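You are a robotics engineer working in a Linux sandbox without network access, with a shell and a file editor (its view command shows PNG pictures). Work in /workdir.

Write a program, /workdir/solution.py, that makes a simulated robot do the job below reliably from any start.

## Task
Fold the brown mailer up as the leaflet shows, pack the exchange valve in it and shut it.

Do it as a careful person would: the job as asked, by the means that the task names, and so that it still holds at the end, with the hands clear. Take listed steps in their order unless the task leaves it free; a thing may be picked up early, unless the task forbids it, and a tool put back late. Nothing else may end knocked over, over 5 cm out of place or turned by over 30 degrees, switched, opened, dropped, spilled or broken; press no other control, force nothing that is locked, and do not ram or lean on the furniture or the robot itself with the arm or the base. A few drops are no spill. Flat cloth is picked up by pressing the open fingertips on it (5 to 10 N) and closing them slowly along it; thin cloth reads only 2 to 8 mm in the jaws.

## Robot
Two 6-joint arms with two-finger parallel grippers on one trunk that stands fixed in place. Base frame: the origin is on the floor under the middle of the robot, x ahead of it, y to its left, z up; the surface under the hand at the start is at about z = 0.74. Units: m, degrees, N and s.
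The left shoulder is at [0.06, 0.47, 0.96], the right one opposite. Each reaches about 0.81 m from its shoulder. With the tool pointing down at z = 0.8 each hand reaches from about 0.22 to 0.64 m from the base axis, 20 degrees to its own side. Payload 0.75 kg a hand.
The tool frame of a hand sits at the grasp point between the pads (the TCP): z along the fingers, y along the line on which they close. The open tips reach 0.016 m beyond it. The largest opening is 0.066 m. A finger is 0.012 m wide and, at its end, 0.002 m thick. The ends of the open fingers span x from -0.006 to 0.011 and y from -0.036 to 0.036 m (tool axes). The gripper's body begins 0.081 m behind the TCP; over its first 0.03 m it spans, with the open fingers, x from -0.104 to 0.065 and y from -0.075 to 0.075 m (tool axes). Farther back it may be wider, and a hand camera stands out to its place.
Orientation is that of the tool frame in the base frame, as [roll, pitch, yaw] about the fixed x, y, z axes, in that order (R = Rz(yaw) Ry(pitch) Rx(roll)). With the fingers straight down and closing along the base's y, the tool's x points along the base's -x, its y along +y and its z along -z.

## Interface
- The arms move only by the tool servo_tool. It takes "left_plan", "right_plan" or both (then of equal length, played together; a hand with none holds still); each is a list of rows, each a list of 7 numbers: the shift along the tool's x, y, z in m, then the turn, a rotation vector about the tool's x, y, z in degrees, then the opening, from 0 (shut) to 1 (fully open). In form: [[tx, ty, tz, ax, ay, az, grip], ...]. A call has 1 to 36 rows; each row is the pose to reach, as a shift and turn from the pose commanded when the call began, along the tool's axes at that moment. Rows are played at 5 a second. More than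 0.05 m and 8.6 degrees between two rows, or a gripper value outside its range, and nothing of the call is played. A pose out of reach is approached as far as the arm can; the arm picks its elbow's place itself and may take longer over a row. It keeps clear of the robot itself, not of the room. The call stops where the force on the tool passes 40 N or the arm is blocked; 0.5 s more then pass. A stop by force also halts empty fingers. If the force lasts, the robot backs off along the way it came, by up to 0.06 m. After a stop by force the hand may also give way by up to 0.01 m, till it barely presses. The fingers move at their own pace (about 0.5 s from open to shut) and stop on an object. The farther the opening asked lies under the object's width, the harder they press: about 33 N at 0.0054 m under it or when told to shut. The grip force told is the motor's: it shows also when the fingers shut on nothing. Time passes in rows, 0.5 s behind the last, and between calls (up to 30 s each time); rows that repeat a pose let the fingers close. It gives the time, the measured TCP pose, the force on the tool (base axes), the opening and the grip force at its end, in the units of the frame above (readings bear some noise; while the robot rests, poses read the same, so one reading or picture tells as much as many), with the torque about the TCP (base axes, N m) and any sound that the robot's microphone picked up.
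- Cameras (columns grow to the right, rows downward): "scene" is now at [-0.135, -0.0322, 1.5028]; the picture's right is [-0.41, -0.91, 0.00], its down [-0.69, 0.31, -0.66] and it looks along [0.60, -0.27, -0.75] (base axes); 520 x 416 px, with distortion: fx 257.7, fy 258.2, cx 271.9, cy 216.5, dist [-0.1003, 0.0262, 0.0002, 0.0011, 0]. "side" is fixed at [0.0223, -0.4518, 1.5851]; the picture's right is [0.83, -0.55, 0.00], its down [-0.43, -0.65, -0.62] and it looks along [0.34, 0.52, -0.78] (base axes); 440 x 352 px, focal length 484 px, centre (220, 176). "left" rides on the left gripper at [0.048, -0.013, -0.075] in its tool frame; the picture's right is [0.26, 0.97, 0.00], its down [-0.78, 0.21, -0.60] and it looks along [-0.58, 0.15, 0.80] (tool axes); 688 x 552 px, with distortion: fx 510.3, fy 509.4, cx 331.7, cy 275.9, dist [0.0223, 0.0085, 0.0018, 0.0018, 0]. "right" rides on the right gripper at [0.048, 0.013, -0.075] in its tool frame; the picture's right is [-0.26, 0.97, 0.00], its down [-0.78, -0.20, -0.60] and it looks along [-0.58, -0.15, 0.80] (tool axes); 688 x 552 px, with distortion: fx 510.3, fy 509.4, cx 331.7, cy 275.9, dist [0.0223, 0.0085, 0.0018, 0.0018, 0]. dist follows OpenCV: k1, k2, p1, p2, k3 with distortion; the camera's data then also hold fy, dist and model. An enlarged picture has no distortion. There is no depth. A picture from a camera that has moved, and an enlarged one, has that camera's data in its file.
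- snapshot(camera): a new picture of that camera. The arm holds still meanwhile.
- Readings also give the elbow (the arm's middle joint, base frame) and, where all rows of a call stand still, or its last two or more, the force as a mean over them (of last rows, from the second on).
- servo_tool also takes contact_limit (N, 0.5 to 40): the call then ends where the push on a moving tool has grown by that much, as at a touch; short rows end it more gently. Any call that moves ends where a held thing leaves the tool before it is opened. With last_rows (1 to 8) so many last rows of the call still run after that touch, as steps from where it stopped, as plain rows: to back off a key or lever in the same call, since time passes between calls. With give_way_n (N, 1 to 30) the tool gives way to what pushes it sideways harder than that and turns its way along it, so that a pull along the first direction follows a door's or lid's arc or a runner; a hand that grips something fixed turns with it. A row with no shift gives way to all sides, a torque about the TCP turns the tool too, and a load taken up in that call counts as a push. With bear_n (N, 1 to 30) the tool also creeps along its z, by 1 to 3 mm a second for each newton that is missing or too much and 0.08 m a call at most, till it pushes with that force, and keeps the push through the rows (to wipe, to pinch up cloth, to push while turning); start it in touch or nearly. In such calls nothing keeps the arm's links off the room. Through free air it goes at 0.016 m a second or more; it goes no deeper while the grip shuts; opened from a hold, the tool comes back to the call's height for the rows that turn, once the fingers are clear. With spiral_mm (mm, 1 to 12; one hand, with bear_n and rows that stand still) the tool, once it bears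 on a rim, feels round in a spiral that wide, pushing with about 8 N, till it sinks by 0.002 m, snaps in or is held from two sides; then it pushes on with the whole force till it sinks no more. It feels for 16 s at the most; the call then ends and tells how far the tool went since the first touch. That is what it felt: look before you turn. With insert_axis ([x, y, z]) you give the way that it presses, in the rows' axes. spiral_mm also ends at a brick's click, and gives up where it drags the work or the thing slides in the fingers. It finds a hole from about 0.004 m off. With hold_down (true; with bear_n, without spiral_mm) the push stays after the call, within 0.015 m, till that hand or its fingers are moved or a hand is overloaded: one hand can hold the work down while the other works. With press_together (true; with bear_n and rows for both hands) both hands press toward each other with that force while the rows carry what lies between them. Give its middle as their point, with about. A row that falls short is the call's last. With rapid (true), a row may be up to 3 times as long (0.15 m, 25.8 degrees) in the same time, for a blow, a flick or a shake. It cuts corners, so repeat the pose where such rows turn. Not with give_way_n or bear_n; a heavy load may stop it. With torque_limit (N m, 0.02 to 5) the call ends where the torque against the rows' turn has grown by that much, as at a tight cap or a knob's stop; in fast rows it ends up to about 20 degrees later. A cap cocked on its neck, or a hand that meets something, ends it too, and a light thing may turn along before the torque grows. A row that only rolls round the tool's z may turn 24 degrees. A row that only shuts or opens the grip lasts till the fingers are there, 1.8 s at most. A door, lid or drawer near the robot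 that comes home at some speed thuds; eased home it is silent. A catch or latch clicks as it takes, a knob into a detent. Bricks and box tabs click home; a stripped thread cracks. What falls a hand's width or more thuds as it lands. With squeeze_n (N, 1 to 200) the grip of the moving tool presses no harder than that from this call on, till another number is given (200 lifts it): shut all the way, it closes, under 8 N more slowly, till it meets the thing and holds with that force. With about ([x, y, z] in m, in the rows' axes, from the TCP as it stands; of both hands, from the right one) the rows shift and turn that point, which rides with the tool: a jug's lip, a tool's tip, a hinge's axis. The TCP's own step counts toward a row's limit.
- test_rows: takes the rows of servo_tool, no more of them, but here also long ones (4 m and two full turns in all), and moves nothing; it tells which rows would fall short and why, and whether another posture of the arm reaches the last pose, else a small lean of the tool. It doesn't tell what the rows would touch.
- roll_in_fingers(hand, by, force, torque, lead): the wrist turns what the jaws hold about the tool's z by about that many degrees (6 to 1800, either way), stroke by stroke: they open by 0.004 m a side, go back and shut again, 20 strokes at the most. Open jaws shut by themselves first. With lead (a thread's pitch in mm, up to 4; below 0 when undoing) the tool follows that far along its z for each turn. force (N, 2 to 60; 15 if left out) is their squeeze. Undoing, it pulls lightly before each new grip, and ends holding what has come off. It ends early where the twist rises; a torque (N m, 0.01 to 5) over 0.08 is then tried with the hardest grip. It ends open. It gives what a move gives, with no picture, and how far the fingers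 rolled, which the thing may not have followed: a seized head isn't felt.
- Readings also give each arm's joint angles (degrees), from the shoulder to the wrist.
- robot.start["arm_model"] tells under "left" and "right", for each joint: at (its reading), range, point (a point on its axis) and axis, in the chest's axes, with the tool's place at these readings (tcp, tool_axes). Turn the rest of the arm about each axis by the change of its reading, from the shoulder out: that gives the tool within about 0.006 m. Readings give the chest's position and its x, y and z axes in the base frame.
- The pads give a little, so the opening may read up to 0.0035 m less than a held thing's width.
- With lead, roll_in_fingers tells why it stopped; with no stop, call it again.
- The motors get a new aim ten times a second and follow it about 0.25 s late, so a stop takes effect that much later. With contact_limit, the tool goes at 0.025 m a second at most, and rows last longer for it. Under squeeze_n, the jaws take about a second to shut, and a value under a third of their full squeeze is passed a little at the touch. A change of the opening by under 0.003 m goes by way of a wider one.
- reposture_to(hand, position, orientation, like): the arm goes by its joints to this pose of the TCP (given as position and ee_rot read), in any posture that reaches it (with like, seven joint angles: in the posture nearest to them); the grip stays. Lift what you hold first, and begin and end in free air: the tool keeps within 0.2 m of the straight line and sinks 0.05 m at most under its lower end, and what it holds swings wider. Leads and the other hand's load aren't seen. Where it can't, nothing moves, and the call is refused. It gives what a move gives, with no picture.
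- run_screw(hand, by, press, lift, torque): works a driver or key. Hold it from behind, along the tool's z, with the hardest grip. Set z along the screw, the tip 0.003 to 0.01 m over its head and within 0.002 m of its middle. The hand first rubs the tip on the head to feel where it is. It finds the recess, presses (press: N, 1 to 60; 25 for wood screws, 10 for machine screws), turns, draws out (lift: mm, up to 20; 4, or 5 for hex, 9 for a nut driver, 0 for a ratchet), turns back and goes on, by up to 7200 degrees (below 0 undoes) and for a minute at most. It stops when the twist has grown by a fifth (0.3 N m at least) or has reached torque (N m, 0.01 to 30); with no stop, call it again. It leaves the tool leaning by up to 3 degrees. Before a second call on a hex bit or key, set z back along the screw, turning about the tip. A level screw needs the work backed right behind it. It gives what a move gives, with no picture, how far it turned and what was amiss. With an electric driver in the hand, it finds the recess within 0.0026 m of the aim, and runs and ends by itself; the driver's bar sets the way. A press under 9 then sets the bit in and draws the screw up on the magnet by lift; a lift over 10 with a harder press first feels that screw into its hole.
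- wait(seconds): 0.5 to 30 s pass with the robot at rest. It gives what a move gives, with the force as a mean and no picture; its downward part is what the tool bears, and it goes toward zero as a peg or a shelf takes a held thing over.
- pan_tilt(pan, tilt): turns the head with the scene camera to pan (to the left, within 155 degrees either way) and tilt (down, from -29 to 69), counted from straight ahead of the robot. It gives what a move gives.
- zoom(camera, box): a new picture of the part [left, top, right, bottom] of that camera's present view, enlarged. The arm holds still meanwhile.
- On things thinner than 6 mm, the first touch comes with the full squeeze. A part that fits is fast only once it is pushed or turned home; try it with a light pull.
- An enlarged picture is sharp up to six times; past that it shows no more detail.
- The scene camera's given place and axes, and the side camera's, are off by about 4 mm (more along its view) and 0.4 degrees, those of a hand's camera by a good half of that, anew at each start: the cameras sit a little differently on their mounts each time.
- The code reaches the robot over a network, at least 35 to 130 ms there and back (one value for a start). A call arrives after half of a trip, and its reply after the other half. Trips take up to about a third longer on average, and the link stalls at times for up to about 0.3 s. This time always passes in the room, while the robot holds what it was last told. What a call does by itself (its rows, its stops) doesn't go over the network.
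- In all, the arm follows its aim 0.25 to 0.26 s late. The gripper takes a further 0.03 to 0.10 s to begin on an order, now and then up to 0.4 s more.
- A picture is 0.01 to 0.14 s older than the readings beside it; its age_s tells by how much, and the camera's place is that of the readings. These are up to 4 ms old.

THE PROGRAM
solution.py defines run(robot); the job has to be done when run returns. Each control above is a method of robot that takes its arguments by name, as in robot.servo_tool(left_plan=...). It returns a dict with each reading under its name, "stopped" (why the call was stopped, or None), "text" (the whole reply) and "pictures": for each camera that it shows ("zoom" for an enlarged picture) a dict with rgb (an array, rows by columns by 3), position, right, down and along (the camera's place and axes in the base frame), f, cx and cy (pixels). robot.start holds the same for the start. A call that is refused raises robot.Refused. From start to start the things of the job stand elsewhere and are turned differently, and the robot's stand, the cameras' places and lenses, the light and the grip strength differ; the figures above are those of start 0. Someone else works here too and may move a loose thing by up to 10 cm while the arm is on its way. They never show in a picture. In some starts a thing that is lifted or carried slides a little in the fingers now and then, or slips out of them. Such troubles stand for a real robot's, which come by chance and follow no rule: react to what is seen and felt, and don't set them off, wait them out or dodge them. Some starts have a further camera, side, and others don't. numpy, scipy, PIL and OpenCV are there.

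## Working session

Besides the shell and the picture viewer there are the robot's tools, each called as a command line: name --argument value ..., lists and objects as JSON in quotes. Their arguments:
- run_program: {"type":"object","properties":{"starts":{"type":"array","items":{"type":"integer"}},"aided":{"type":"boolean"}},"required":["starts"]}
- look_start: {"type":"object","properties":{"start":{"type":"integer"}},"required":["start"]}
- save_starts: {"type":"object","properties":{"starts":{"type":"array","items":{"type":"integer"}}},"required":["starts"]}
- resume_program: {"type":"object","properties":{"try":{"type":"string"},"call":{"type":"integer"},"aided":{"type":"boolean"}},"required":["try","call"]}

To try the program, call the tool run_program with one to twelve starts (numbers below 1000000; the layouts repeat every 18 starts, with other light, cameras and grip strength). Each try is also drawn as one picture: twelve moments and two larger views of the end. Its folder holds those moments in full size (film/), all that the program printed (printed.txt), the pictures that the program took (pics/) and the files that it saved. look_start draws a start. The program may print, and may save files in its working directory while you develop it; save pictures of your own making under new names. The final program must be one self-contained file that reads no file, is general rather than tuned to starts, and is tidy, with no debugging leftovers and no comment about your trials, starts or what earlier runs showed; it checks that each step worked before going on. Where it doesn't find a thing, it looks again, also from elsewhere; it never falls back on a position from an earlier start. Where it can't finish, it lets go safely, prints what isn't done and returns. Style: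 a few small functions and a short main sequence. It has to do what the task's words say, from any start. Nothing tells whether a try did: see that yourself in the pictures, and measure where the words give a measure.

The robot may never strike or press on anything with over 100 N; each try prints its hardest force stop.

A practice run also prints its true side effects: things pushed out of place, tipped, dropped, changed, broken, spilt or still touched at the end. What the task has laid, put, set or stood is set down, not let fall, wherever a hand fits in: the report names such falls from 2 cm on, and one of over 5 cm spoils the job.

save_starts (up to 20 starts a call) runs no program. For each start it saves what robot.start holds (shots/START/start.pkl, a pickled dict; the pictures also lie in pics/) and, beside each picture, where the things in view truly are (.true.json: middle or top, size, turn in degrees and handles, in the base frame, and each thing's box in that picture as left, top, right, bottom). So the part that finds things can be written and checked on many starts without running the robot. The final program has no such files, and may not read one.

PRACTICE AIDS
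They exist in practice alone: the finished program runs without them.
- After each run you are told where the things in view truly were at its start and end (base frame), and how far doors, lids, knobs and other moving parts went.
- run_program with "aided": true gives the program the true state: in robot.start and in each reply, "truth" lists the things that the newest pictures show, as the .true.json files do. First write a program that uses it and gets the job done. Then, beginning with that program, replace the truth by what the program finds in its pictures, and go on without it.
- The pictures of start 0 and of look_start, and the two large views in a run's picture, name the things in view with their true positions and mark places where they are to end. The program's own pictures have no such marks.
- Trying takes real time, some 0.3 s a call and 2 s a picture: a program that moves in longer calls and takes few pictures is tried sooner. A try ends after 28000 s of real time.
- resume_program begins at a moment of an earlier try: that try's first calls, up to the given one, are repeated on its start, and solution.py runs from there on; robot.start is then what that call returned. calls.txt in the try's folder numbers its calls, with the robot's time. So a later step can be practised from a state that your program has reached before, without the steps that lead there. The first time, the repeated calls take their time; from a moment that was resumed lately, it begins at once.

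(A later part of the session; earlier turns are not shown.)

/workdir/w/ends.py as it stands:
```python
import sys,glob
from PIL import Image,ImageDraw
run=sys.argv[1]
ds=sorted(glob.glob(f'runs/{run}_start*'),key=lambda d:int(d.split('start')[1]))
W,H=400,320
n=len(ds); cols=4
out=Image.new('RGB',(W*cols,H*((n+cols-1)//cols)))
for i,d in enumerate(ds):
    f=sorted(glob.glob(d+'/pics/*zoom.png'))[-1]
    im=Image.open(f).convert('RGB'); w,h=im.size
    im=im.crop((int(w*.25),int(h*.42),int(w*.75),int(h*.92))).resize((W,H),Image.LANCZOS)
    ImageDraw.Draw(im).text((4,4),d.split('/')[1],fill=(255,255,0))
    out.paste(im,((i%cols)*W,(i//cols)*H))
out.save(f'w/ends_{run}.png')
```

run_program --starts '[109,110,111,112,113,114,115,116]' --aided false

```text
start 109: the program ran to its end; ended at 1101 s after 356 calls; force stops 1, the hardest at 40 N; side effects: none; picture: runs/099_start109/film.png
truly, at the start (base frame, m): brown mailer middle [0.265, 0.113, 0.741], turned -101.0 degrees; exchange valve middle [0.387, -0.107, 0.763], turned -39.0 degrees; brown mailer inside top [0.269, 0.112, 0.743], turned -101.0 degrees; brown mailer right back ear middle [0.326, -0.023, 0.741], turned to 0.0 degrees (shut 90.0, open 0.0); brown mailer right lid wing middle [0.416, -0.028, 0.741], turned to 0.0 degrees (shut 90.0, open 0.0); brown mailer right inner wall middle [0.227, -0.075, 0.741], turned to 0.0 degrees (shut 90.0, open 0.0); brown mailer right wall top middle [0.234, -0.044, 0.741], turned to 0.0 degrees (shut 90.0, open 0.0); brown mailer right outer wall middle [0.24, -0.012, 0.741], turned to -0.0 degrees (shut 90.0, open 0.0); brown mailer left back ear middle [0.374, 0.214, 0.741], turned to 0.0 degrees (shut 90.0, open 0.0);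 brown mailer left inner wall middle [0.303, 0.3, 0.741], turned to 0.0 degrees (shut 90.0, open 0.0); brown mailer left wall top middle [0.297, 0.269, 0.741], turned to 0.0 degrees (shut 90.0, open 0.0); brown mailer left outer wall middle [0.29, 0.238, 0.741], turned to -0.0 degrees (shut 90.0, open 0.0); brown mailer left lid wing middle [0.459, 0.184, 0.741], turned to 0.0 degrees (shut 90.0, open 0.0); brown mailer back wall middle [0.352, 0.095, 0.741], turned to -0.0 degrees (shut 90.0, open 0.0); brown mailer lid middle [0.436, 0.078, 0.741], turned to -0.0 degrees (shut 90.0, open 0.0); brown mailer right front ear middle [0.156, 0.011, 0.741], turned to -0.0 degrees (shut 90.0, open 0.0)
truly, at the end (base frame, m): brown mailer middle [0.405, -0.01, 0.741], turned -94.0 degrees; exchange valve middle [0.411, -0.009, 0.766], turned -93.0 degrees; brown mailer inside top [0.409, -0.01, 0.743], turned -94.0 degrees; brown mailer left wall top middle [0.41, 0.085, 0.8], turned to 86.7 degrees (shut 90.0, open 0.0); brown mailer right wall top middle [0.399, -0.105, 0.8], turned to 87.5 degrees (shut 90.0, open 0.0); brown mailer left outer wall middle [0.411, 0.089, 0.771], turned to 89.5 degrees (shut 90.0, open 0.0); brown mailer right outer wall middle [0.399, -0.108, 0.771], turned to 89.5 degrees (shut 90.0, open 0.0); brown mailer left front ear middle [0.377, 0.087, 0.77], turned to 89.5 degrees (shut 90.0, open 0.0); brown mailer right front ear middle [0.365, -0.102, 0.77], turned to 89.5 degrees (shut 90.0, open 0.0); brown mailer left inner wall middle [0.41, 0.082, 0.771], turned to 92.6 degrees (shut 90.0, open 0.0); brown mailer left lid wing middle [0.41, 0.077, 0.776], turned to 90.5 degrees (shut 90.0, open 0.0); brown mailer right inner wall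 middle [0.399, -0.101, 0.771], turned to 91.7 degrees (shut 90.0, open 0.0); brown mailer right lid wing middle [0.399, -0.095, 0.776], turned to 93.3 degrees (shut 90.0, open 0.0); brown mailer right back ear middle [0.431, -0.106, 0.769], turned to 89.5 degrees (shut 90.0, open 0.0); brown mailer left back ear middle [0.443, 0.083, 0.769], turned to 89.5 degrees (shut 90.0, open 0.0); brown mailer lid middle [0.405, -0.01, 0.797], turned to 91.1 degrees (shut 90.0, open 0.0)
truly, parts that move: brown mailer right back ear turns from 90 (shut) to 0 (open) degrees: 0 at the start, -56.9 to 154.2 on the way, 89.5 at the end; brown mailer right lid wing turns from 90 (shut) to 0 (open) degrees: 0 at the start, 0 to 157.4 on the way, 93.3 at the end; brown mailer right inner wall turns from 90 (shut) to 0 (open) degrees: 0 at the start, -0.1 to 109.4 on the way, 91.7 at the end; brown mailer right wall top turns from 90 (shut) to 0 (open) degrees: 0 at the start, -0.8 to 98.5 on the way, 87.5 at the end; brown mailer right outer wall turns from 90 (shut) to 0 (open) degrees: -0 at the start, -0 to 90.6 on the way, 89.5 at the end; brown mailer left back ear turns from 90 (shut) to 0 (open) degrees: 0 at the start, -56.9 to 151.5 on the way, 89.5 at the end; brown mailer left inner wall turns from 90 (shut) to 0 (open) degrees: 0 at the start, 0 to 109.6 on the way, 92.6 at the end; brown mailer left wall top turns from 90 (shut) to 0 (open) degrees: 0 at the start, -0.2 to 99 on the way, 86.7 at the end
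roll the left side into its slots: a move was stopped (stopped in row 10 (right hand): the force on the tool passed its limit at 40 N (the readings are from after the stop); the commanded pose is now the measured one)
The mailer is folded, packed and shut.

start 110: the program ran to its end; ended at 979 s after 322 calls; force stops 0; side effects: none; picture: runs/099_start110/film.png
truly, at the start (base frame, m): brown mailer middle [0.373, 0.084, 0.741], turned -58.0 degrees; exchange valve middle [0.346, -0.184, 0.763], turned 104.0 degrees; brown mailer inside top [0.377, 0.086, 0.743], turned -58.0 degrees; brown mailer left back ear middle [0.383, 0.233, 0.741], turned to 0.0 degrees (shut 90.0, open 0.0); brown mailer left outer wall middle [0.306, 0.192, 0.741], turned to -0.0 degrees (shut 90.0, open 0.0); brown mailer left wall top middle [0.289, 0.22, 0.741], turned to 0.0 degrees (shut 90.0, open 0.0); brown mailer left inner wall middle [0.272, 0.247, 0.741], turned to 0.0 degrees (shut 90.0, open 0.0); brown mailer back wall middle [0.448, 0.131, 0.741], turned to -0.0 degrees (shut 90.0, open 0.0); brown mailer left lid wing middle [0.465, 0.269, 0.741], turned to 0.0 degrees (shut 90.0, open 0.0); brown mailer right front ear middle [0.364, -0.065, 0.741], turned to -0.0 degrees (shut 90.0, open 0.0); brown mailer left front ear middle [0.236, 0.141, 0.741], turned to -0.0 degrees (shut 90.0, open 0.0); brown mailer lid middle [0.521, 0.176, 0.741], turned to -0.0 degrees (shut 90.0, open 0.0); brown mailer front wall middle [0.299, 0.038, 0.741], turned to 0.0 degrees (shut 90.0, open 0.0); brown mailer right wall top middle [0.458, -0.052, 0.741], turned to 0.0 degrees (shut 90.0, open 0.0); brown mailer right outer wall middle [0.441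, -0.024, 0.741], turned to -0.0 degrees (shut 90.0, open 0.0); brown mailer right inner wall middle [0.475, -0.079, 0.741], turned to 0.0 degrees (shut 90.0, open 0.0)
truly, at the end (base frame, m): brown mailer middle [0.403, 0.003, 0.741], turned -90.0 degrees; exchange valve middle [0.409, 0.003, 0.766], turned 88.0 degrees; brown mailer inside top [0.407, 0.003, 0.743], turned -90.0 degrees; brown mailer left wall top middle [0.403, 0.099, 0.8], turned to 89.0 degrees (shut 90.0, open 0.0); brown mailer right wall top middle [0.403, -0.092, 0.8], turned to 88.5 degrees (shut 90.0, open 0.0); brown mailer left outer wall middle [0.403, 0.102, 0.771], turned to 89.5 degrees (shut 90.0, open 0.0); brown mailer left front ear middle [0.369, 0.098, 0.77], turned to 89.5 degrees (shut 90.0, open 0.0); brown mailer right outer wall middle [0.403, -0.095, 0.771], turned to 89.5 degrees (shut 90.0, open 0.0); brown mailer left inner wall middle [0.403, 0.095, 0.771], turned to 90.3 degrees (shut 90.0, open 0.0); brown mailer left lid wing middle [0.403, 0.09, 0.776], turned to 90.5 degrees (shut 90.0, open 0.0); brown mailer right front ear middle [0.37, -0.092, 0.77], turned to 89.5 degrees (shut 90.0, open 0.0); brown mailer left back ear middle [0.435, 0.099, 0.769], turned to 89.5 degrees (shut 90.0, open 0.0); brown mailer right inner wall middle [0.403, -0.088, 0.771], turned to 90.8 degrees (shut 90.0, open 0.0); brown mailer right lid wing middle [0.403, -0.083, 0.776], turned to 92.0 degrees (shut 90.0, open 0.0); brown mailer right back ear middle [0.435, -0.092, 0.769], turned to 89.5 degrees (shut 90.0, open 0.0); brown mailer lid middle [0.403, 0.003, 0.797], turned to 91.1 degrees (shut 90.0, open 0.0)
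truly, parts that move: brown mailer left back ear turns from 90 (shut) to 0 (open) degrees: 0 at the start, -62.5 to 152.4 on the way, 89.5 at the end; brown mailer left outer wall turns from 90 (shut) to 0 (open) degrees: -0 at the start, -0 to 90.5 on the way, 89.5 at the end; brown mailer left wall top turns from 90 (shut) to 0 (open) degrees: 0 at the start, -0.4 to 99 on the way, 89 at the end; brown mailer left inner wall turns from 90 (shut) to 0 (open) degrees: 0 at the start, 0 to 103.9 on the way, 90.3 at the end; brown mailer back wall turns from 90 (shut) to 0 (open) degrees: -0 at the start, -0 to 157.4 on the way, 91.3 at the end; brown mailer left lid wing turns from 90 (shut) to 0 (open) degrees: 0 at the start, -16.9 to 157.9 on the way, 90.5 at the end; brown mailer right front ear turns from 90 (shut) to 0 (open) degrees: -0 at the start, -29 to 150.2 on the way, 89.5 at the end; brown mailer left front ear turns from 90 (shut) to 0 (open) degrees: -0 at the start, -29 to 152 on the way, 89.5 at the end
The mailer is folded, packed and shut.

start 111: the program ran to its end; ended at 976 s after 316 calls; force stops 0; side effects: none; picture: runs/099_start111/film.png
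truly, at the start (base frame, m): brown mailer middle [0.3, 0.086, 0.741], turned -120.0 degrees; exchange valve middle [0.3, -0.203, 0.763], turned -70.0 degrees; brown mailer inside top [0.304, 0.084, 0.743], turned -120.0 degrees; brown mailer right back ear middle [0.316, -0.062, 0.741], turned to 0.0 degrees (shut 90.0, open 0.0); brown mailer right lid wing middle [0.399, -0.095, 0.741], turned to 0.0 degrees (shut 90.0, open 0.0); brown mailer right wall top middle [0.221, -0.053, 0.741], turned to 0.0 degrees (shut 90.0, open 0.0); brown mailer right inner wall middle [0.205, -0.08, 0.741], turned to 0.0 degrees (shut 90.0, open 0.0); brown mailer right outer wall middle [0.237, -0.024, 0.741], turned to -0.0 degrees (shut 90.0, open 0.0); brown mailer lid middle [0.452, 0.0, 0.741], turned to -0.0 degrees (shut 90.0, open 0.0); brown mailer back wall middle [0.377, 0.043, 0.741], turned to -0.0 degrees (shut 90.0, open 0.0); brown mailer left outer wall middle [0.363, 0.197, 0.741], turned to -0.0 degrees (shut 90.0, open 0.0); brown mailer left front ear middle [0.285, 0.235, 0.741], turned to -0.0 degrees (shut 90.0, open 0.0); brown mailer tuck flap middle [0.524, -0.041, 0.741], turned to -0.0 degrees (shut 90.0, open 0.0); brown mailer left wall top middle [0.379, 0.225, 0.741], turned to 0.0 degrees (shut 90.0, open 0.0); brown mailer front wall middle [0.224, 0.13, 0.741], turned to 0.0 degrees (shut 90.0, open 0.0); brown mailer right front ear middle [0.165, 0.024, 0.741], turned to -0.0 degrees (shut 90.0, open 0.0)
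truly, at the end (base frame, m): brown mailer middle [0.414, -0.013, 0.741], turned -92.0 degrees; exchange valve middle [0.42, -0.013, 0.766], turned -92.0 degrees; brown mailer inside top [0.418, -0.013, 0.743], turned -92.0 degrees; brown mailer left wall top middle [0.417, 0.082, 0.8], turned to 87.4 degrees (shut 90.0, open 0.0); brown mailer right wall top middle [0.411, -0.109, 0.8], turned to 88.2 degrees (shut 90.0, open 0.0); brown mailer left outer wall middle [0.417, 0.085, 0.771], turned to 89.5 degrees (shut 90.0, open 0.0); brown mailer left front ear middle [0.383, 0.083, 0.77], turned to 89.5 degrees (shut 90.0, open 0.0); brown mailer right outer wall middle [0.411, -0.112, 0.771], turned to 89.5 degrees (shut 90.0, open 0.0); brown mailer left inner wall middle [0.417, 0.078, 0.771], turned to 91.9 degrees (shut 90.0, open 0.0); brown mailer left lid wing middle [0.417, 0.074, 0.776], turned to 90.3 degrees (shut 90.0, open 0.0); brown mailer right front ear middle [0.378, -0.107, 0.77], turned to 89.5 degrees (shut 90.0, open 0.0); brown mailer right inner wall middle [0.411, -0.105, 0.771], turned to 91.1 degrees (shut 90.0, open 0.0); brown mailer right lid wing middle [0.412, -0.1, 0.776], turned to 92.0 degrees (shut 90.0, open 0.0); brown mailer left back ear middle [0.449, 0.081, 0.769], turned to 89.5 degrees (shut 90.0, open 0.0); brown mailer right back ear middle [0.444, -0.109, 0.769], turned to 89.5 degrees (shut 90.0, open 0.0); brown mailer lid middle [0.415, -0.013, 0.797], turned to 91.2 degrees (shut 90.0, open 0.0)
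truly, parts that move: brown mailer right back ear turns from 90 (shut) to 0 (open) degrees: 0 at the start, -56.2 to 153.8 on the way, 89.5 at the end; brown mailer right lid wing turns from 90 (shut) to 0 (open) degrees: 0 at the start, 0 to 156.9 on the way, 92 at the end; brown mailer right wall top turns from 90 (shut) to 0 (open) degrees: 0 at the start, -0.1 to 98.5 on the way, 88.2 at the end; brown mailer right inner wall turns from 90 (shut) to 0 (open) degrees: 0 at the start, 0 to 109.8 on the way, 91.1 at the end; brown mailer right outer wall turns from 90 (shut) to 0 (open) degrees: -0 at the start, -0 to 90.6 on the way, 89.5 at the end; brown mailer lid turns from 90 (shut) to 0 (open) degrees: -0 at the start, -4 to 91.2 on the way, 91.2 at the end; brown mailer back wall turns from 90 (shut) to 0 (open) degrees: -0 at the start, -0 to 155.4 on the way, 91.3 at the end; brown mailer left outer wall turns from 90 (shut) to 0 (open) degrees: -0 at the start, -0 to 90.5 on the way, 89.5 at the end
The mailer is folded, packed and shut.

start 112: the program ran to its end; ended at 992 s after 338 calls; force stops 0; side effects: none; picture: runs/099_start112/film.png
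truly, at the start (base frame, m): brown mailer middle [0.32, 0.021, 0.741], turned -83.0 degrees; exchange valve middle [0.491, -0.175, 0.763], turned 6.0 degrees; brown mailer inside top [0.324, 0.021, 0.743], turned -83.0 degrees; brown mailer back wall middle [0.408, 0.031, 0.741], turned to -0.0 degrees (shut 90.0, open 0.0); brown mailer left outer wall middle [0.306, 0.148, 0.741], turned to -0.0 degrees (shut 90.0, open 0.0); brown mailer left back ear middle [0.393, 0.151, 0.741], turned to 0.0 degrees (shut 90.0, open 0.0); brown mailer left wall top middle [0.302, 0.18, 0.741], turned to 0.0 degrees (shut 90.0, open 0.0); brown mailer front wall middle [0.233, 0.011, 0.741], turned to 0.0 degrees (shut 90.0, open 0.0); brown mailer left front ear middle [0.221, 0.131, 0.741], turned to -0.0 degrees (shut 90.0, open 0.0); brown mailer left inner wall middle [0.299, 0.211, 0.741], turned to 0.0 degrees (shut 90.0, open 0.0); brown mailer lid middle [0.494, 0.041, 0.741], turned to -0.0 degrees (shut 90.0, open 0.0); brown mailer left lid wing middle [0.483, 0.149, 0.741], turned to 0.0 degrees (shut 90.0, open 0.0); brown mailer right outer wall middle [0.335, -0.106, 0.741], turned to -0.0 degrees (shut 90.0, open 0.0); brown mailer right back ear middle [0.42, -0.089, 0.741], turned to 0.0 degrees (shut 90.0, open 0.0); brown mailer right inner wall middle [0.342, -0.169, 0.741], turned to 0.0 degrees (shut 90.0, open 0.0); brown mailer right wall top middle [0.339, -0.138, 0.741], turned to 0.0 degrees (shut 90.0, open 0.0)
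truly, at the end (base frame, m): brown mailer middle [0.398, -0.004, 0.741], turned -92.0 degrees; exchange valve middle [0.401, -0.003, 0.766], turned -93.0 degrees; brown mailer inside top [0.402, -0.004, 0.743], turned -92.0 degrees; brown mailer left wall top middle [0.402, 0.091, 0.8], turned to 89.3 degrees (shut 90.0, open 0.0); brown mailer right wall top middle [0.394, -0.099, 0.8], turned to 87.2 degrees (shut 90.0, open 0.0); brown mailer left outer wall middle [0.402, 0.095, 0.771], turned to 89.5 degrees (shut 90.0, open 0.0); brown mailer left front ear middle [0.369, 0.092, 0.77], turned to 89.5 degrees (shut 90.0, open 0.0); brown mailer right outer wall middle [0.394, -0.102, 0.771], turned to 89.5 degrees (shut 90.0, open 0.0); brown mailer left inner wall middle [0.402, 0.087, 0.771], turned to 90.0 degrees (shut 90.0, open 0.0); brown mailer left lid wing middle [0.401, 0.083, 0.776], turned to 90.8 degrees (shut 90.0, open 0.0); brown mailer right front ear middle [0.361, -0.098, 0.77], turned to 89.5 degrees (shut 90.0, open 0.0); brown mailer right inner wall middle [0.395, -0.095, 0.771], turned to 92.1 degrees (shut 90.0, open 0.0); brown mailer right lid wing middle [0.395, -0.09, 0.776], turned to 91.6 degrees (shut 90.0, open 0.0); brown mailer left back ear middle [0.434, 0.09, 0.769], turned to 89.5 degrees (shut 90.0, open 0.0); brown mailer right back ear middle [0.427, -0.1, 0.769], turned to 89.5 degrees (shut 90.0, open 0.0); brown mailer lid middle [0.398, -0.004, 0.797], turned to 91.1 degrees (shut 90.0, open 0.0)
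truly, parts that move: brown mailer back wall turns from 90 (shut) to 0 (open) degrees: -0 at the start, -0 to 155.6 on the way, 91.3 at the end; brown mailer left outer wall turns from 90 (shut) to 0 (open) degrees: -0 at the start, -0 to 90.5 on the way, 89.5 at the end; brown mailer left back ear turns from 90 (shut) to 0 (open) degrees: 0 at the start, -56.7 to 152.4 on the way, 89.5 at the end; brown mailer left wall top turns from 90 (shut) to 0 (open) degrees: 0 at the start, 0 to 99.1 on the way, 89.3 at the end; brown mailer front wall turns from 90 (shut) to 0 (open) degrees: 0 at the start, 0 to 149.8 on the way, 89 at the end; brown mailer left front ear turns from 90 (shut) to 0 (open) degrees: -0 at the start, -33.8 to 152 on the way, 89.5 at the end; brown mailer left inner wall turns from 90 (shut) to 0 (open) degrees: 0 at the start, 0 to 101 on the way, 90 at the end; brown mailer lid turns from 90 (shut) to 0 (open) degrees: -0 at the start, -4.1 to 91.1 on the way, 91.1 at the end
set the valve aside: the right hand has missed its grip
pack the valve: a hand has lost its hold
The mailer is folded, packed and shut.

start 113: the program ran to its end; ended at 938 s after 309 calls; force stops 0; side effects: none; picture: runs/099_start113/film.png
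truly, at the start (base frame, m): brown mailer middle [0.29, 0.057, 0.741], turned -82.0 degrees; exchange valve middle [0.504, -0.209, 0.763], turned 159.0 degrees; brown mailer inside top [0.294, 0.058, 0.743], turned -82.0 degrees; brown mailer left back ear middle [0.359, 0.189, 0.741], turned to 0.0 degrees (shut 90.0, open 0.0); brown mailer left lid wing middle [0.448, 0.189, 0.741], turned to 0.0 degrees (shut 90.0, open 0.0); brown mailer left outer wall middle [0.272, 0.183, 0.741], turned to -0.0 degrees (shut 90.0, open 0.0); brown mailer back wall middle [0.377, 0.07, 0.741], turned to -0.0 degrees (shut 90.0, open 0.0); brown mailer left wall top middle [0.267, 0.215, 0.741], turned to 0.0 degrees (shut 90.0, open 0.0); brown mailer left inner wall middle [0.263, 0.247, 0.741], turned to 0.0 degrees (shut 90.0, open 0.0); brown mailer lid middle [0.463, 0.082, 0.741], turned to -0.0 degrees (shut 90.0, open 0.0); brown mailer right inner wall middle [0.318, -0.133, 0.741], turned to 0.0 degrees (shut 90.0, open 0.0); brown mailer right wall top middle [0.313, -0.101, 0.741], turned to 0.0 degrees (shut 90.0, open 0.0); brown mailer left front ear middle [0.187, 0.164, 0.741], turned to -0.0 degrees (shut 90.0, open 0.0); brown mailer tuck flap middle [0.545, 0.094, 0.741], turned to -0.0 degrees (shut 90.0, open 0.0); brown mailer right back ear middle [0.393, -0.05, 0.741], turned to 0.0 degrees (shut 90.0, open 0.0); brown mailer right outer wall middle [0.308, -0.069, 0.741], turned to -0.0 degrees (shut 90.0, open 0.0)
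truly, at the end (base frame, m): brown mailer middle [0.403, -0.004, 0.741], turned -92.0 degrees; exchange valve middle [0.408, -0.004, 0.766], turned 89.0 degrees; brown mailer inside top [0.407, -0.004, 0.743], turned -92.0 degrees; brown mailer left wall top middle [0.405, 0.091, 0.799], turned to 90.6 degrees (shut 90.0, open 0.0); brown mailer right wall top middle [0.4, -0.099, 0.8], turned to 86.7 degrees (shut 90.0, open 0.0); brown mailer left outer wall middle [0.406, 0.094, 0.771], turned to 89.5 degrees (shut 90.0, open 0.0); brown mailer right outer wall middle [0.4, -0.103, 0.771], turned to 89.5 degrees (shut 90.0, open 0.0); brown mailer left front ear middle [0.372, 0.092, 0.77], turned to 89.5 degrees (shut 90.0, open 0.0); brown mailer right front ear middle [0.366, -0.098, 0.77], turned to 89.5 degrees (shut 90.0, open 0.0); brown mailer left inner wall middle [0.405, 0.087, 0.771], turned to 88.7 degrees (shut 90.0, open 0.0); brown mailer left lid wing middle [0.405, 0.082, 0.776], turned to 90.6 degrees (shut 90.0, open 0.0); brown mailer right inner wall middle [0.4, -0.096, 0.771], turned to 92.5 degrees (shut 90.0, open 0.0); brown mailer right lid wing middle [0.4, -0.091, 0.776], turned to 91.9 degrees (shut 90.0, open 0.0); brown mailer left back ear middle [0.438, 0.09, 0.769], turned to 89.5 degrees (shut 90.0, open 0.0); brown mailer right back ear middle [0.432, -0.1, 0.769], turned to 89.5 degrees (shut 90.0, open 0.0); brown mailer lid middle [0.403, -0.004, 0.797], turned to 91.3 degrees (shut 90.0, open 0.0)
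truly, parts that move: brown mailer left back ear turns from 90 (shut) to 0 (open) degrees: 0 at the start, -60.3 to 151.9 on the way, 89.5 at the end; brown mailer left lid wing turns from 90 (shut) to 0 (open) degrees: 0 at the start, -17.2 to 154.6 on the way, 90.6 at the end; brown mailer left outer wall turns from 90 (shut) to 0 (open) degrees: -0 at the start, -0 to 90.6 on the way, 89.5 at the end; brown mailer back wall turns from 90 (shut) to 0 (open) degrees: -0 at the start, -0 to 156.7 on the way, 91.3 at the end; brown mailer left wall top turns from 90 (shut) to 0 (open) degrees: 0 at the start, 0 to 99 on the way, 90.6 at the end; brown mailer left inner wall turns from 90 (shut) to 0 (open) degrees: 0 at the start, 0 to 99.3 on the way, 88.7 at the end; brown mailer lid turns from 90 (shut) to 0 (open) degrees: -0 at the start, -5.1 to 91.3 on the way, 91.3 at the end; brown mailer right inner wall turns from 90 (shut) to 0 (open) degrees: 0 at the start, 0 to 109.3 on the way, 92.5 at the end
The mailer is folded, packed and shut.

start 114: the program ran to its end; ended at 970 s after 318 calls; force stops 0; side effects: none; picture: runs/099_start114/film.png
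truly, at the start (base frame, m): brown mailer middle [0.336, 0.174, 0.741], turned -121.0 degrees; exchange valve middle [0.417, -0.123, 0.763], turned -163.0 degrees; brown mailer inside top [0.339, 0.172, 0.743], turned -121.0 degrees; brown mailer right back ear middle [0.349, 0.026, 0.741], turned to 0.0 degrees (shut 90.0, open 0.0); brown mailer right lid wing middle [0.432, -0.008, 0.741], turned to 0.0 degrees (shut 90.0, open 0.0); brown mailer right wall top middle [0.254, 0.037, 0.741], turned to 0.0 degrees (shut 90.0, open 0.0); brown mailer right outer wall middle [0.271, 0.064, 0.741], turned to -0.0 degrees (shut 90.0, open 0.0); brown mailer left outer wall middle [0.4, 0.284, 0.741], turned to -0.0 degrees (shut 90.0, open 0.0); brown mailer right inner wall middle [0.238, 0.009, 0.741], turned to 0.0 degrees (shut 90.0, open 0.0); brown mailer left wall top middle [0.417, 0.312, 0.741], turned to 0.0 degrees (shut 90.0, open 0.0); brown mailer left back ear middle [0.472, 0.234, 0.741], turned to 0.0 degrees (shut 90.0, open 0.0); brown mailer left inner wall middle [0.433, 0.339, 0.741], turned to 0.0 degrees (shut 90.0, open 0.0); brown mailer left front ear middle [0.322, 0.323, 0.741], turned to -0.0 degrees (shut 90.0, open 0.0); brown mailer back wall middle [0.411, 0.129, 0.741], turned to -0.0 degrees (shut 90.0, open 0.0); brown mailer lid middle [0.486, 0.085, 0.741], turned to -0.0 degrees (shut 90.0, open 0.0); brown mailer front wall middle [0.26, 0.219, 0.741], turned to 0.0 degrees (shut 90.0, open 0.0)
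truly, at the end (base frame, m): brown mailer middle [0.4, -0.009, 0.741], turned -92.0 degrees; exchange valve middle [0.404, -0.009, 0.766], turned -92.0 degrees; brown mailer inside top [0.404, -0.009, 0.743], turned -92.0 degrees; brown mailer left wall top middle [0.403, 0.086, 0.8], turned to 87.3 degrees (shut 90.0, open 0.0); brown mailer right wall top middle [0.396, -0.104, 0.8], turned to 87.5 degrees (shut 90.0, open 0.0); brown mailer left outer wall middle [0.404, 0.09, 0.771], turned to 89.5 degrees (shut 90.0, open 0.0); brown mailer left front ear middle [0.37, 0.087, 0.77], turned to 89.5 degrees (shut 90.0, open 0.0); brown mailer right outer wall middle [0.396, -0.107, 0.771], turned to 89.5 degrees (shut 90.0, open 0.0); brown mailer left inner wall middle [0.403, 0.083, 0.771], turned to 91.9 degrees (shut 90.0, open 0.0); brown mailer left lid wing middle [0.403, 0.078, 0.776], turned to 90.7 degrees (shut 90.0, open 0.0); brown mailer right front ear middle [0.363, -0.103, 0.77], turned to 89.5 degrees (shut 90.0, open 0.0); brown mailer right inner wall middle [0.397, -0.1, 0.771], turned to 91.8 degrees (shut 90.0, open 0.0); brown mailer right lid wing middle [0.397, -0.095, 0.776], turned to 92.4 degrees (shut 90.0, open 0.0); brown mailer left back ear middle [0.436, 0.085, 0.769], turned to 89.5 degrees (shut 90.0, open 0.0); brown mailer right back ear middle [0.429, -0.105, 0.769], turned to 89.5 degrees (shut 90.0, open 0.0); brown mailer lid middle [0.401, -0.009, 0.797], turned to 91.3 degrees (shut 90.0, open 0.0)
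truly, parts that move: brown mailer right back ear turns from 90 (shut) to 0 (open) degrees: 0 at the start, -63.7 to 156.1 on the way, 89.5 at the end; brown mailer right lid wing turns from 90 (shut) to 0 (open) degrees: 0 at the start, 0 to 157.2 on the way, 92.4 at the end; brown mailer right wall top turns from 90 (shut) to 0 (open) degrees: 0 at the start, -0.6 to 98.6 on the way, 87.5 at the end; brown mailer right outer wall turns from 90 (shut) to 0 (open) degrees: -0 at the start, -0 to 90.6 on the way, 89.5 at the end; brown mailer left outer wall turns from 90 (shut) to 0 (open) degrees: -0 at the start, -0 to 90.6 on the way, 89.5 at the end; brown mailer right inner wall turns from 90 (shut) to 0 (open) degrees: 0 at the start, 0 to 108.8 on the way, 91.8 at the end; brown mailer left wall top turns from 90 (shut) to 0 (open) degrees: 0 at the start, -0.1 to 98.9 on the way, 87.3 at the end; brown mailer left back ear turns from 90 (shut) to 0 (open) degrees: 0 at the start, -63.7 to 154.2 on the way, 89.5 at the end
The mailer is folded, packed and shut.

start 115: the program ran to its end; ended at 1004 s after 327 calls; force stops 1, the hardest at 40 N; side effects: none; picture: runs/099_start115/film.png
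truly, at the start (base frame, m): brown mailer middle [0.283, 0.228, 0.741], turned -122.0 degrees; exchange valve middle [0.423, -0.093, 0.763], turned 27.0 degrees; brown mailer inside top [0.287, 0.226, 0.743], turned -122.0 degrees; brown mailer right back ear middle [0.293, 0.079, 0.741], turned to 0.0 degrees (shut 90.0, open 0.0); brown mailer right lid wing middle [0.375, 0.043, 0.741], turned to 0.0 degrees (shut 90.0, open 0.0); brown mailer right inner wall middle [0.182, 0.065, 0.741], turned to 0.0 degrees (shut 90.0, open 0.0); brown mailer right wall top middle [0.198, 0.092, 0.741], turned to 0.0 degrees (shut 90.0, open 0.0); brown mailer right outer wall middle [0.216, 0.12, 0.741], turned to -0.0 degrees (shut 90.0, open 0.0); brown mailer back wall middle [0.358, 0.181, 0.741], turned to -0.0 degrees (shut 90.0, open 0.0); brown mailer lid middle [0.431, 0.135, 0.741], turned to -0.0 degrees (shut 90.0, open 0.0); brown mailer tuck flap middle [0.501, 0.092, 0.741], turned to -0.0 degrees (shut 90.0, open 0.0); brown mailer left front ear middle [0.274, 0.377, 0.741], turned to -0.0 degrees (shut 90.0, open 0.0); brown mailer left outer wall middle [0.351, 0.336, 0.741], turned to -0.0 degrees (shut 90.0, open 0.0); brown mailer left wall top middle [0.368, 0.364, 0.741], turned to 0.0 degrees (shut 90.0, open 0.0); brown mailer left inner wall middle [0.385, 0.39, 0.741], turned to 0.0 degrees (shut 90.0, open 0.0); brown mailer front wall middle [0.209, 0.274, 0.741], turned to 0.0 degrees (shut 90.0, open 0.0)
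truly, at the end (base frame, m): brown mailer middle [0.399, -0.005, 0.741], turned -92.0 degrees; exchange valve middle [0.406, -0.007, 0.766], turned 88.0 degrees; brown mailer inside top [0.403, -0.005, 0.743], turned -92.0 degrees; brown mailer left wall top middle [0.403, 0.09, 0.8], turned to 86.8 degrees (shut 90.0, open 0.0); brown mailer right wall top middle [0.396, -0.1, 0.8], turned to 87.5 degrees (shut 90.0, open 0.0); brown mailer left outer wall middle [0.403, 0.093, 0.771], turned to 89.5 degrees (shut 90.0, open 0.0); brown mailer left front ear middle [0.37, 0.091, 0.77], turned to 89.5 degrees (shut 90.0, open 0.0); brown mailer right outer wall middle [0.396, -0.104, 0.771], turned to 89.5 degrees (shut 90.0, open 0.0); brown mailer left inner wall middle [0.403, 0.086, 0.771], turned to 92.5 degrees (shut 90.0, open 0.0); brown mailer left lid wing middle [0.403, 0.081, 0.776], turned to 90.6 degrees (shut 90.0, open 0.0); brown mailer right inner wall middle [0.396, -0.097, 0.771], turned to 91.8 degrees (shut 90.0, open 0.0); brown mailer right lid wing middle [0.396, -0.092, 0.776], turned to 89.8 degrees (shut 90.0, open 0.0); brown mailer left back ear middle [0.435, 0.089, 0.769], turned to 89.5 degrees (shut 90.0, open 0.0); brown mailer right back ear middle [0.428, -0.102, 0.769], turned to 89.5 degrees (shut 90.0, open 0.0); brown mailer lid middle [0.4, -0.005, 0.797], turned to 91.2 degrees (shut 90.0, open 0.0); brown mailer front wall middle [0.34, -0.003, 0.77], turned to 89.0 degrees (shut 90.0, open 0.0)
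truly, parts that move: brown mailer right back ear turns from 90 (shut) to 0 (open) degrees: 0 at the start, -62.1 to 154.8 on the way, 89.5 at the end; brown mailer right lid wing turns from 90 (shut) to 0 (open) degrees: 0 at the start, 0 to 157.5 on the way, 89.8 at the end; brown mailer right inner wall turns from 90 (shut) to 0 (open) degrees: 0 at the start, 0 to 111.9 on the way, 91.8 at the end; brown mailer right wall top turns from 90 (shut) to 0 (open) degrees: 0 at the start, -0.5 to 98.5 on the way, 87.5 at the end; brown mailer right outer wall turns from 90 (shut) to 0 (open) degrees: -0 at the start, -0.1 to 90.6 on the way, 89.5 at the end; brown mailer back wall turns from 90 (shut) to 0 (open) degrees: -0 at the start, -0 to 157.2 on the way, 91.3 at the end; brown mailer lid turns from 90 (shut) to 0 (open) degrees: -0 at the start, -5.9 to 91.2 on the way, 91.2 at the end; brown mailer tuck flap turns from 90 (shut) to 0 (open) degrees: -0 at the start, -0 to 117.1 on the way, 88.5 at the end
set the valve aside: a hand has lost its hold
roll the left side into its slots: a move was stopped (stopped in row 5 (right hand): the force on the tool passed its limit at 40 N (the readings are from after the stop); the commanded pose is now the measured one)
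The mailer is folded, packed and shut.

start 116: the program ran to its end; ended at 998 s after 322 calls; force stops 0; side effects: none; picture: runs/099_start116/film.png
truly, at the start (base frame, m): brown mailer middle [0.372, 0.148, 0.741], turned -87.0 degrees; exchange valve middle [0.345, -0.143, 0.763], turned 45.0 degrees; brown mailer inside top [0.376, 0.149, 0.743], turned -87.0 degrees; brown mailer right inner wall middle [0.383, -0.043, 0.741], turned to 0.0 degrees (shut 90.0, open 0.0); brown mailer right wall top middle [0.381, -0.011, 0.741], turned to 0.0 degrees (shut 90.0, open 0.0); brown mailer right outer wall middle [0.379, 0.021, 0.741], turned to -0.0 degrees (shut 90.0, open 0.0); brown mailer right front ear middle [0.293, 0.022, 0.741], turned to -0.0 degrees (shut 90.0, open 0.0); brown mailer left wall top middle [0.362, 0.308, 0.741], turned to 0.0 degrees (shut 90.0, open 0.0); brown mailer left outer wall middle [0.364, 0.276, 0.741], turned to -0.0 degrees (shut 90.0, open 0.0); brown mailer left inner wall middle [0.36, 0.34, 0.741], turned to 0.0 degrees (shut 90.0, open 0.0); brown mailer left front ear middle [0.278, 0.264, 0.741], turned to -0.0 degrees (shut 90.0, open 0.0); brown mailer right back ear middle [0.466, 0.033, 0.741], turned to 0.0 degrees (shut 90.0, open 0.0); brown mailer left back ear middle [0.451, 0.274, 0.741], turned to 0.0 degrees (shut 90.0, open 0.0); brown mailer front wall middle [0.284, 0.143, 0.741], turned to 0.0 degrees (shut 90.0, open 0.0); brown mailer back wall middle [0.46, 0.154, 0.741], turned to -0.0 degrees (shut 90.0, open 0.0); brown mailer right lid wing middle [0.554, 0.051, 0.741], turned to 0.0 degrees (shut 90.0, open 0.0)
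truly, at the end (base frame, m): brown mailer middle [0.402, -0.003, 0.741], turned -91.0 degrees; exchange valve middle [0.404, -0.006, 0.766], turned 89.0 degrees; brown mailer inside top [0.406, -0.003, 0.743], turned -91.0 degrees; brown mailer left wall top middle [0.403, 0.092, 0.8], turned to 87.7 degrees (shut 90.0, open 0.0); brown mailer right wall top middle [0.401, -0.099, 0.8], turned to 86.4 degrees (shut 90.0, open 0.0); brown mailer left outer wall middle [0.403, 0.095, 0.771], turned to 89.5 degrees (shut 90.0, open 0.0); brown mailer left front ear middle [0.37, 0.092, 0.77], turned to 89.5 degrees (shut 90.0, open 0.0); brown mailer right outer wall middle [0.401, -0.102, 0.771], turned to 89.5 degrees (shut 90.0, open 0.0); brown mailer left inner wall middle [0.403, 0.088, 0.771], turned to 91.6 degrees (shut 90.0, open 0.0); brown mailer right front ear middle [0.368, -0.098, 0.77], turned to 89.5 degrees (shut 90.0, open 0.0); brown mailer left lid wing middle [0.403, 0.083, 0.776], turned to 92.9 degrees (shut 90.0, open 0.0); brown mailer right inner wall middle [0.401, -0.095, 0.771], turned to 92.9 degrees (shut 90.0, open 0.0); brown mailer right lid wing middle [0.401, -0.089, 0.776], turned to 92.4 degrees (shut 90.0, open 0.0); brown mailer left back ear middle [0.436, 0.091, 0.769], turned to 89.5 degrees (shut 90.0, open 0.0); brown mailer right back ear middle [0.433, -0.099, 0.769], turned to 89.5 degrees (shut 90.0, open 0.0); brown mailer lid middle [0.403, -0.003, 0.797], turned to 91.1 degrees (shut 90.0, open 0.0)
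truly, parts that move: brown mailer right inner wall turns from 90 (shut) to 0 (open) degrees: 0 at the start, -0.3 to 109.2 on the way, 92.9 at the end; brown mailer right wall top turns from 90 (shut) to 0 (open) degrees: 0 at the start, -0.9 to 98.6 on the way, 86.4 at the end; brown mailer right outer wall turns from 90 (shut) to 0 (open) degrees: -0 at the start, -0.3 to 90.5 on the way, 89.5 at the end; brown mailer right front ear turns from 90 (shut) to 0 (open) degrees: -0 at the start, -29 to 155 on the way, 89.5 at the end; brown mailer left wall top turns from 90 (shut) to 0 (open) degrees: 0 at the start, 0 to 99.1 on the way, 87.7 at the end; brown mailer left outer wall turns from 90 (shut) to 0 (open) degrees: -0 at the start, -0 to 90.6 on the way, 89.5 at the end; brown mailer left inner wall turns from 90 (shut) to 0 (open) degrees: 0 at the start, 0 to 107.3 on the way, 91.6 at the end; brown mailer left front ear turns from 90 (shut) to 0 (open) degrees: -0 at the start, -29 to 153.6 on the way, 89.5 at the end
The mailer is folded, packed and shut.
```

```bash
cd /workdir; python w/ends.py 099; cmp solution.py final_098.py && echo same; grep -nE "open\(|pickle|truth|note\(|tell\(" solution.py
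```

```text
same
179:    """One arm: how its readings differ from the truth, and what it was last told."""
690:    """Finds how an arm's readings differ from the truth, from its hand camera's pictures of the flat blank."""
```

View /workdir/w/ends_099.png

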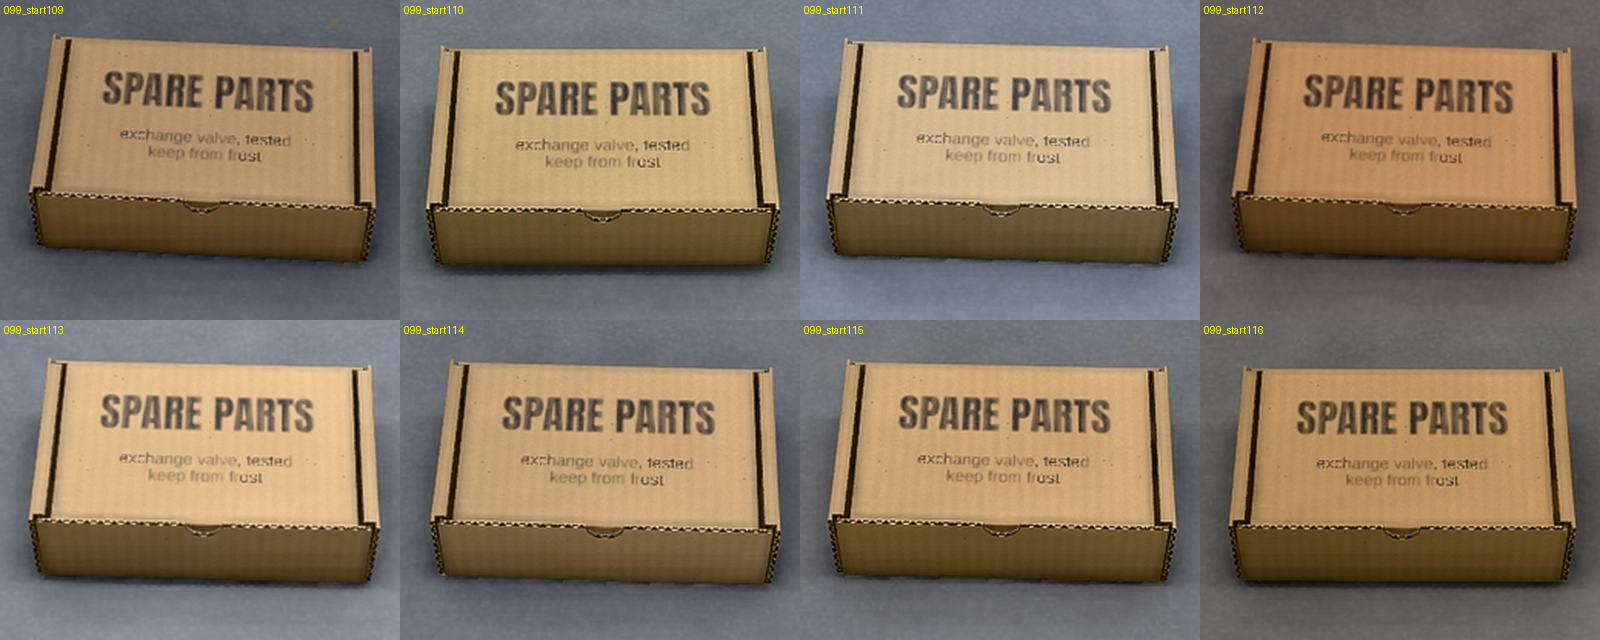

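```bash
cd /workdir && f=$(find . -name 'final_098.py' | head -1) && echo "$f" && cmp solution.py "$f" && echo identical; python3 -m py_compile solution.py && echo compiles; wc -l solution.py; grep -nE "open\(|imwrite|imread|pickle|truth|\.save\(" solution.py || echo "no file access, no truth use"
```

```text
./final_098.py
identical
compiles
1398 solution.py
179:    """One arm: how its readings differ from the truth, and what it was last told."""
690:    """Finds how an arm's readings differ from the truth, from its hand camera's pictures of the flat blank."""
```

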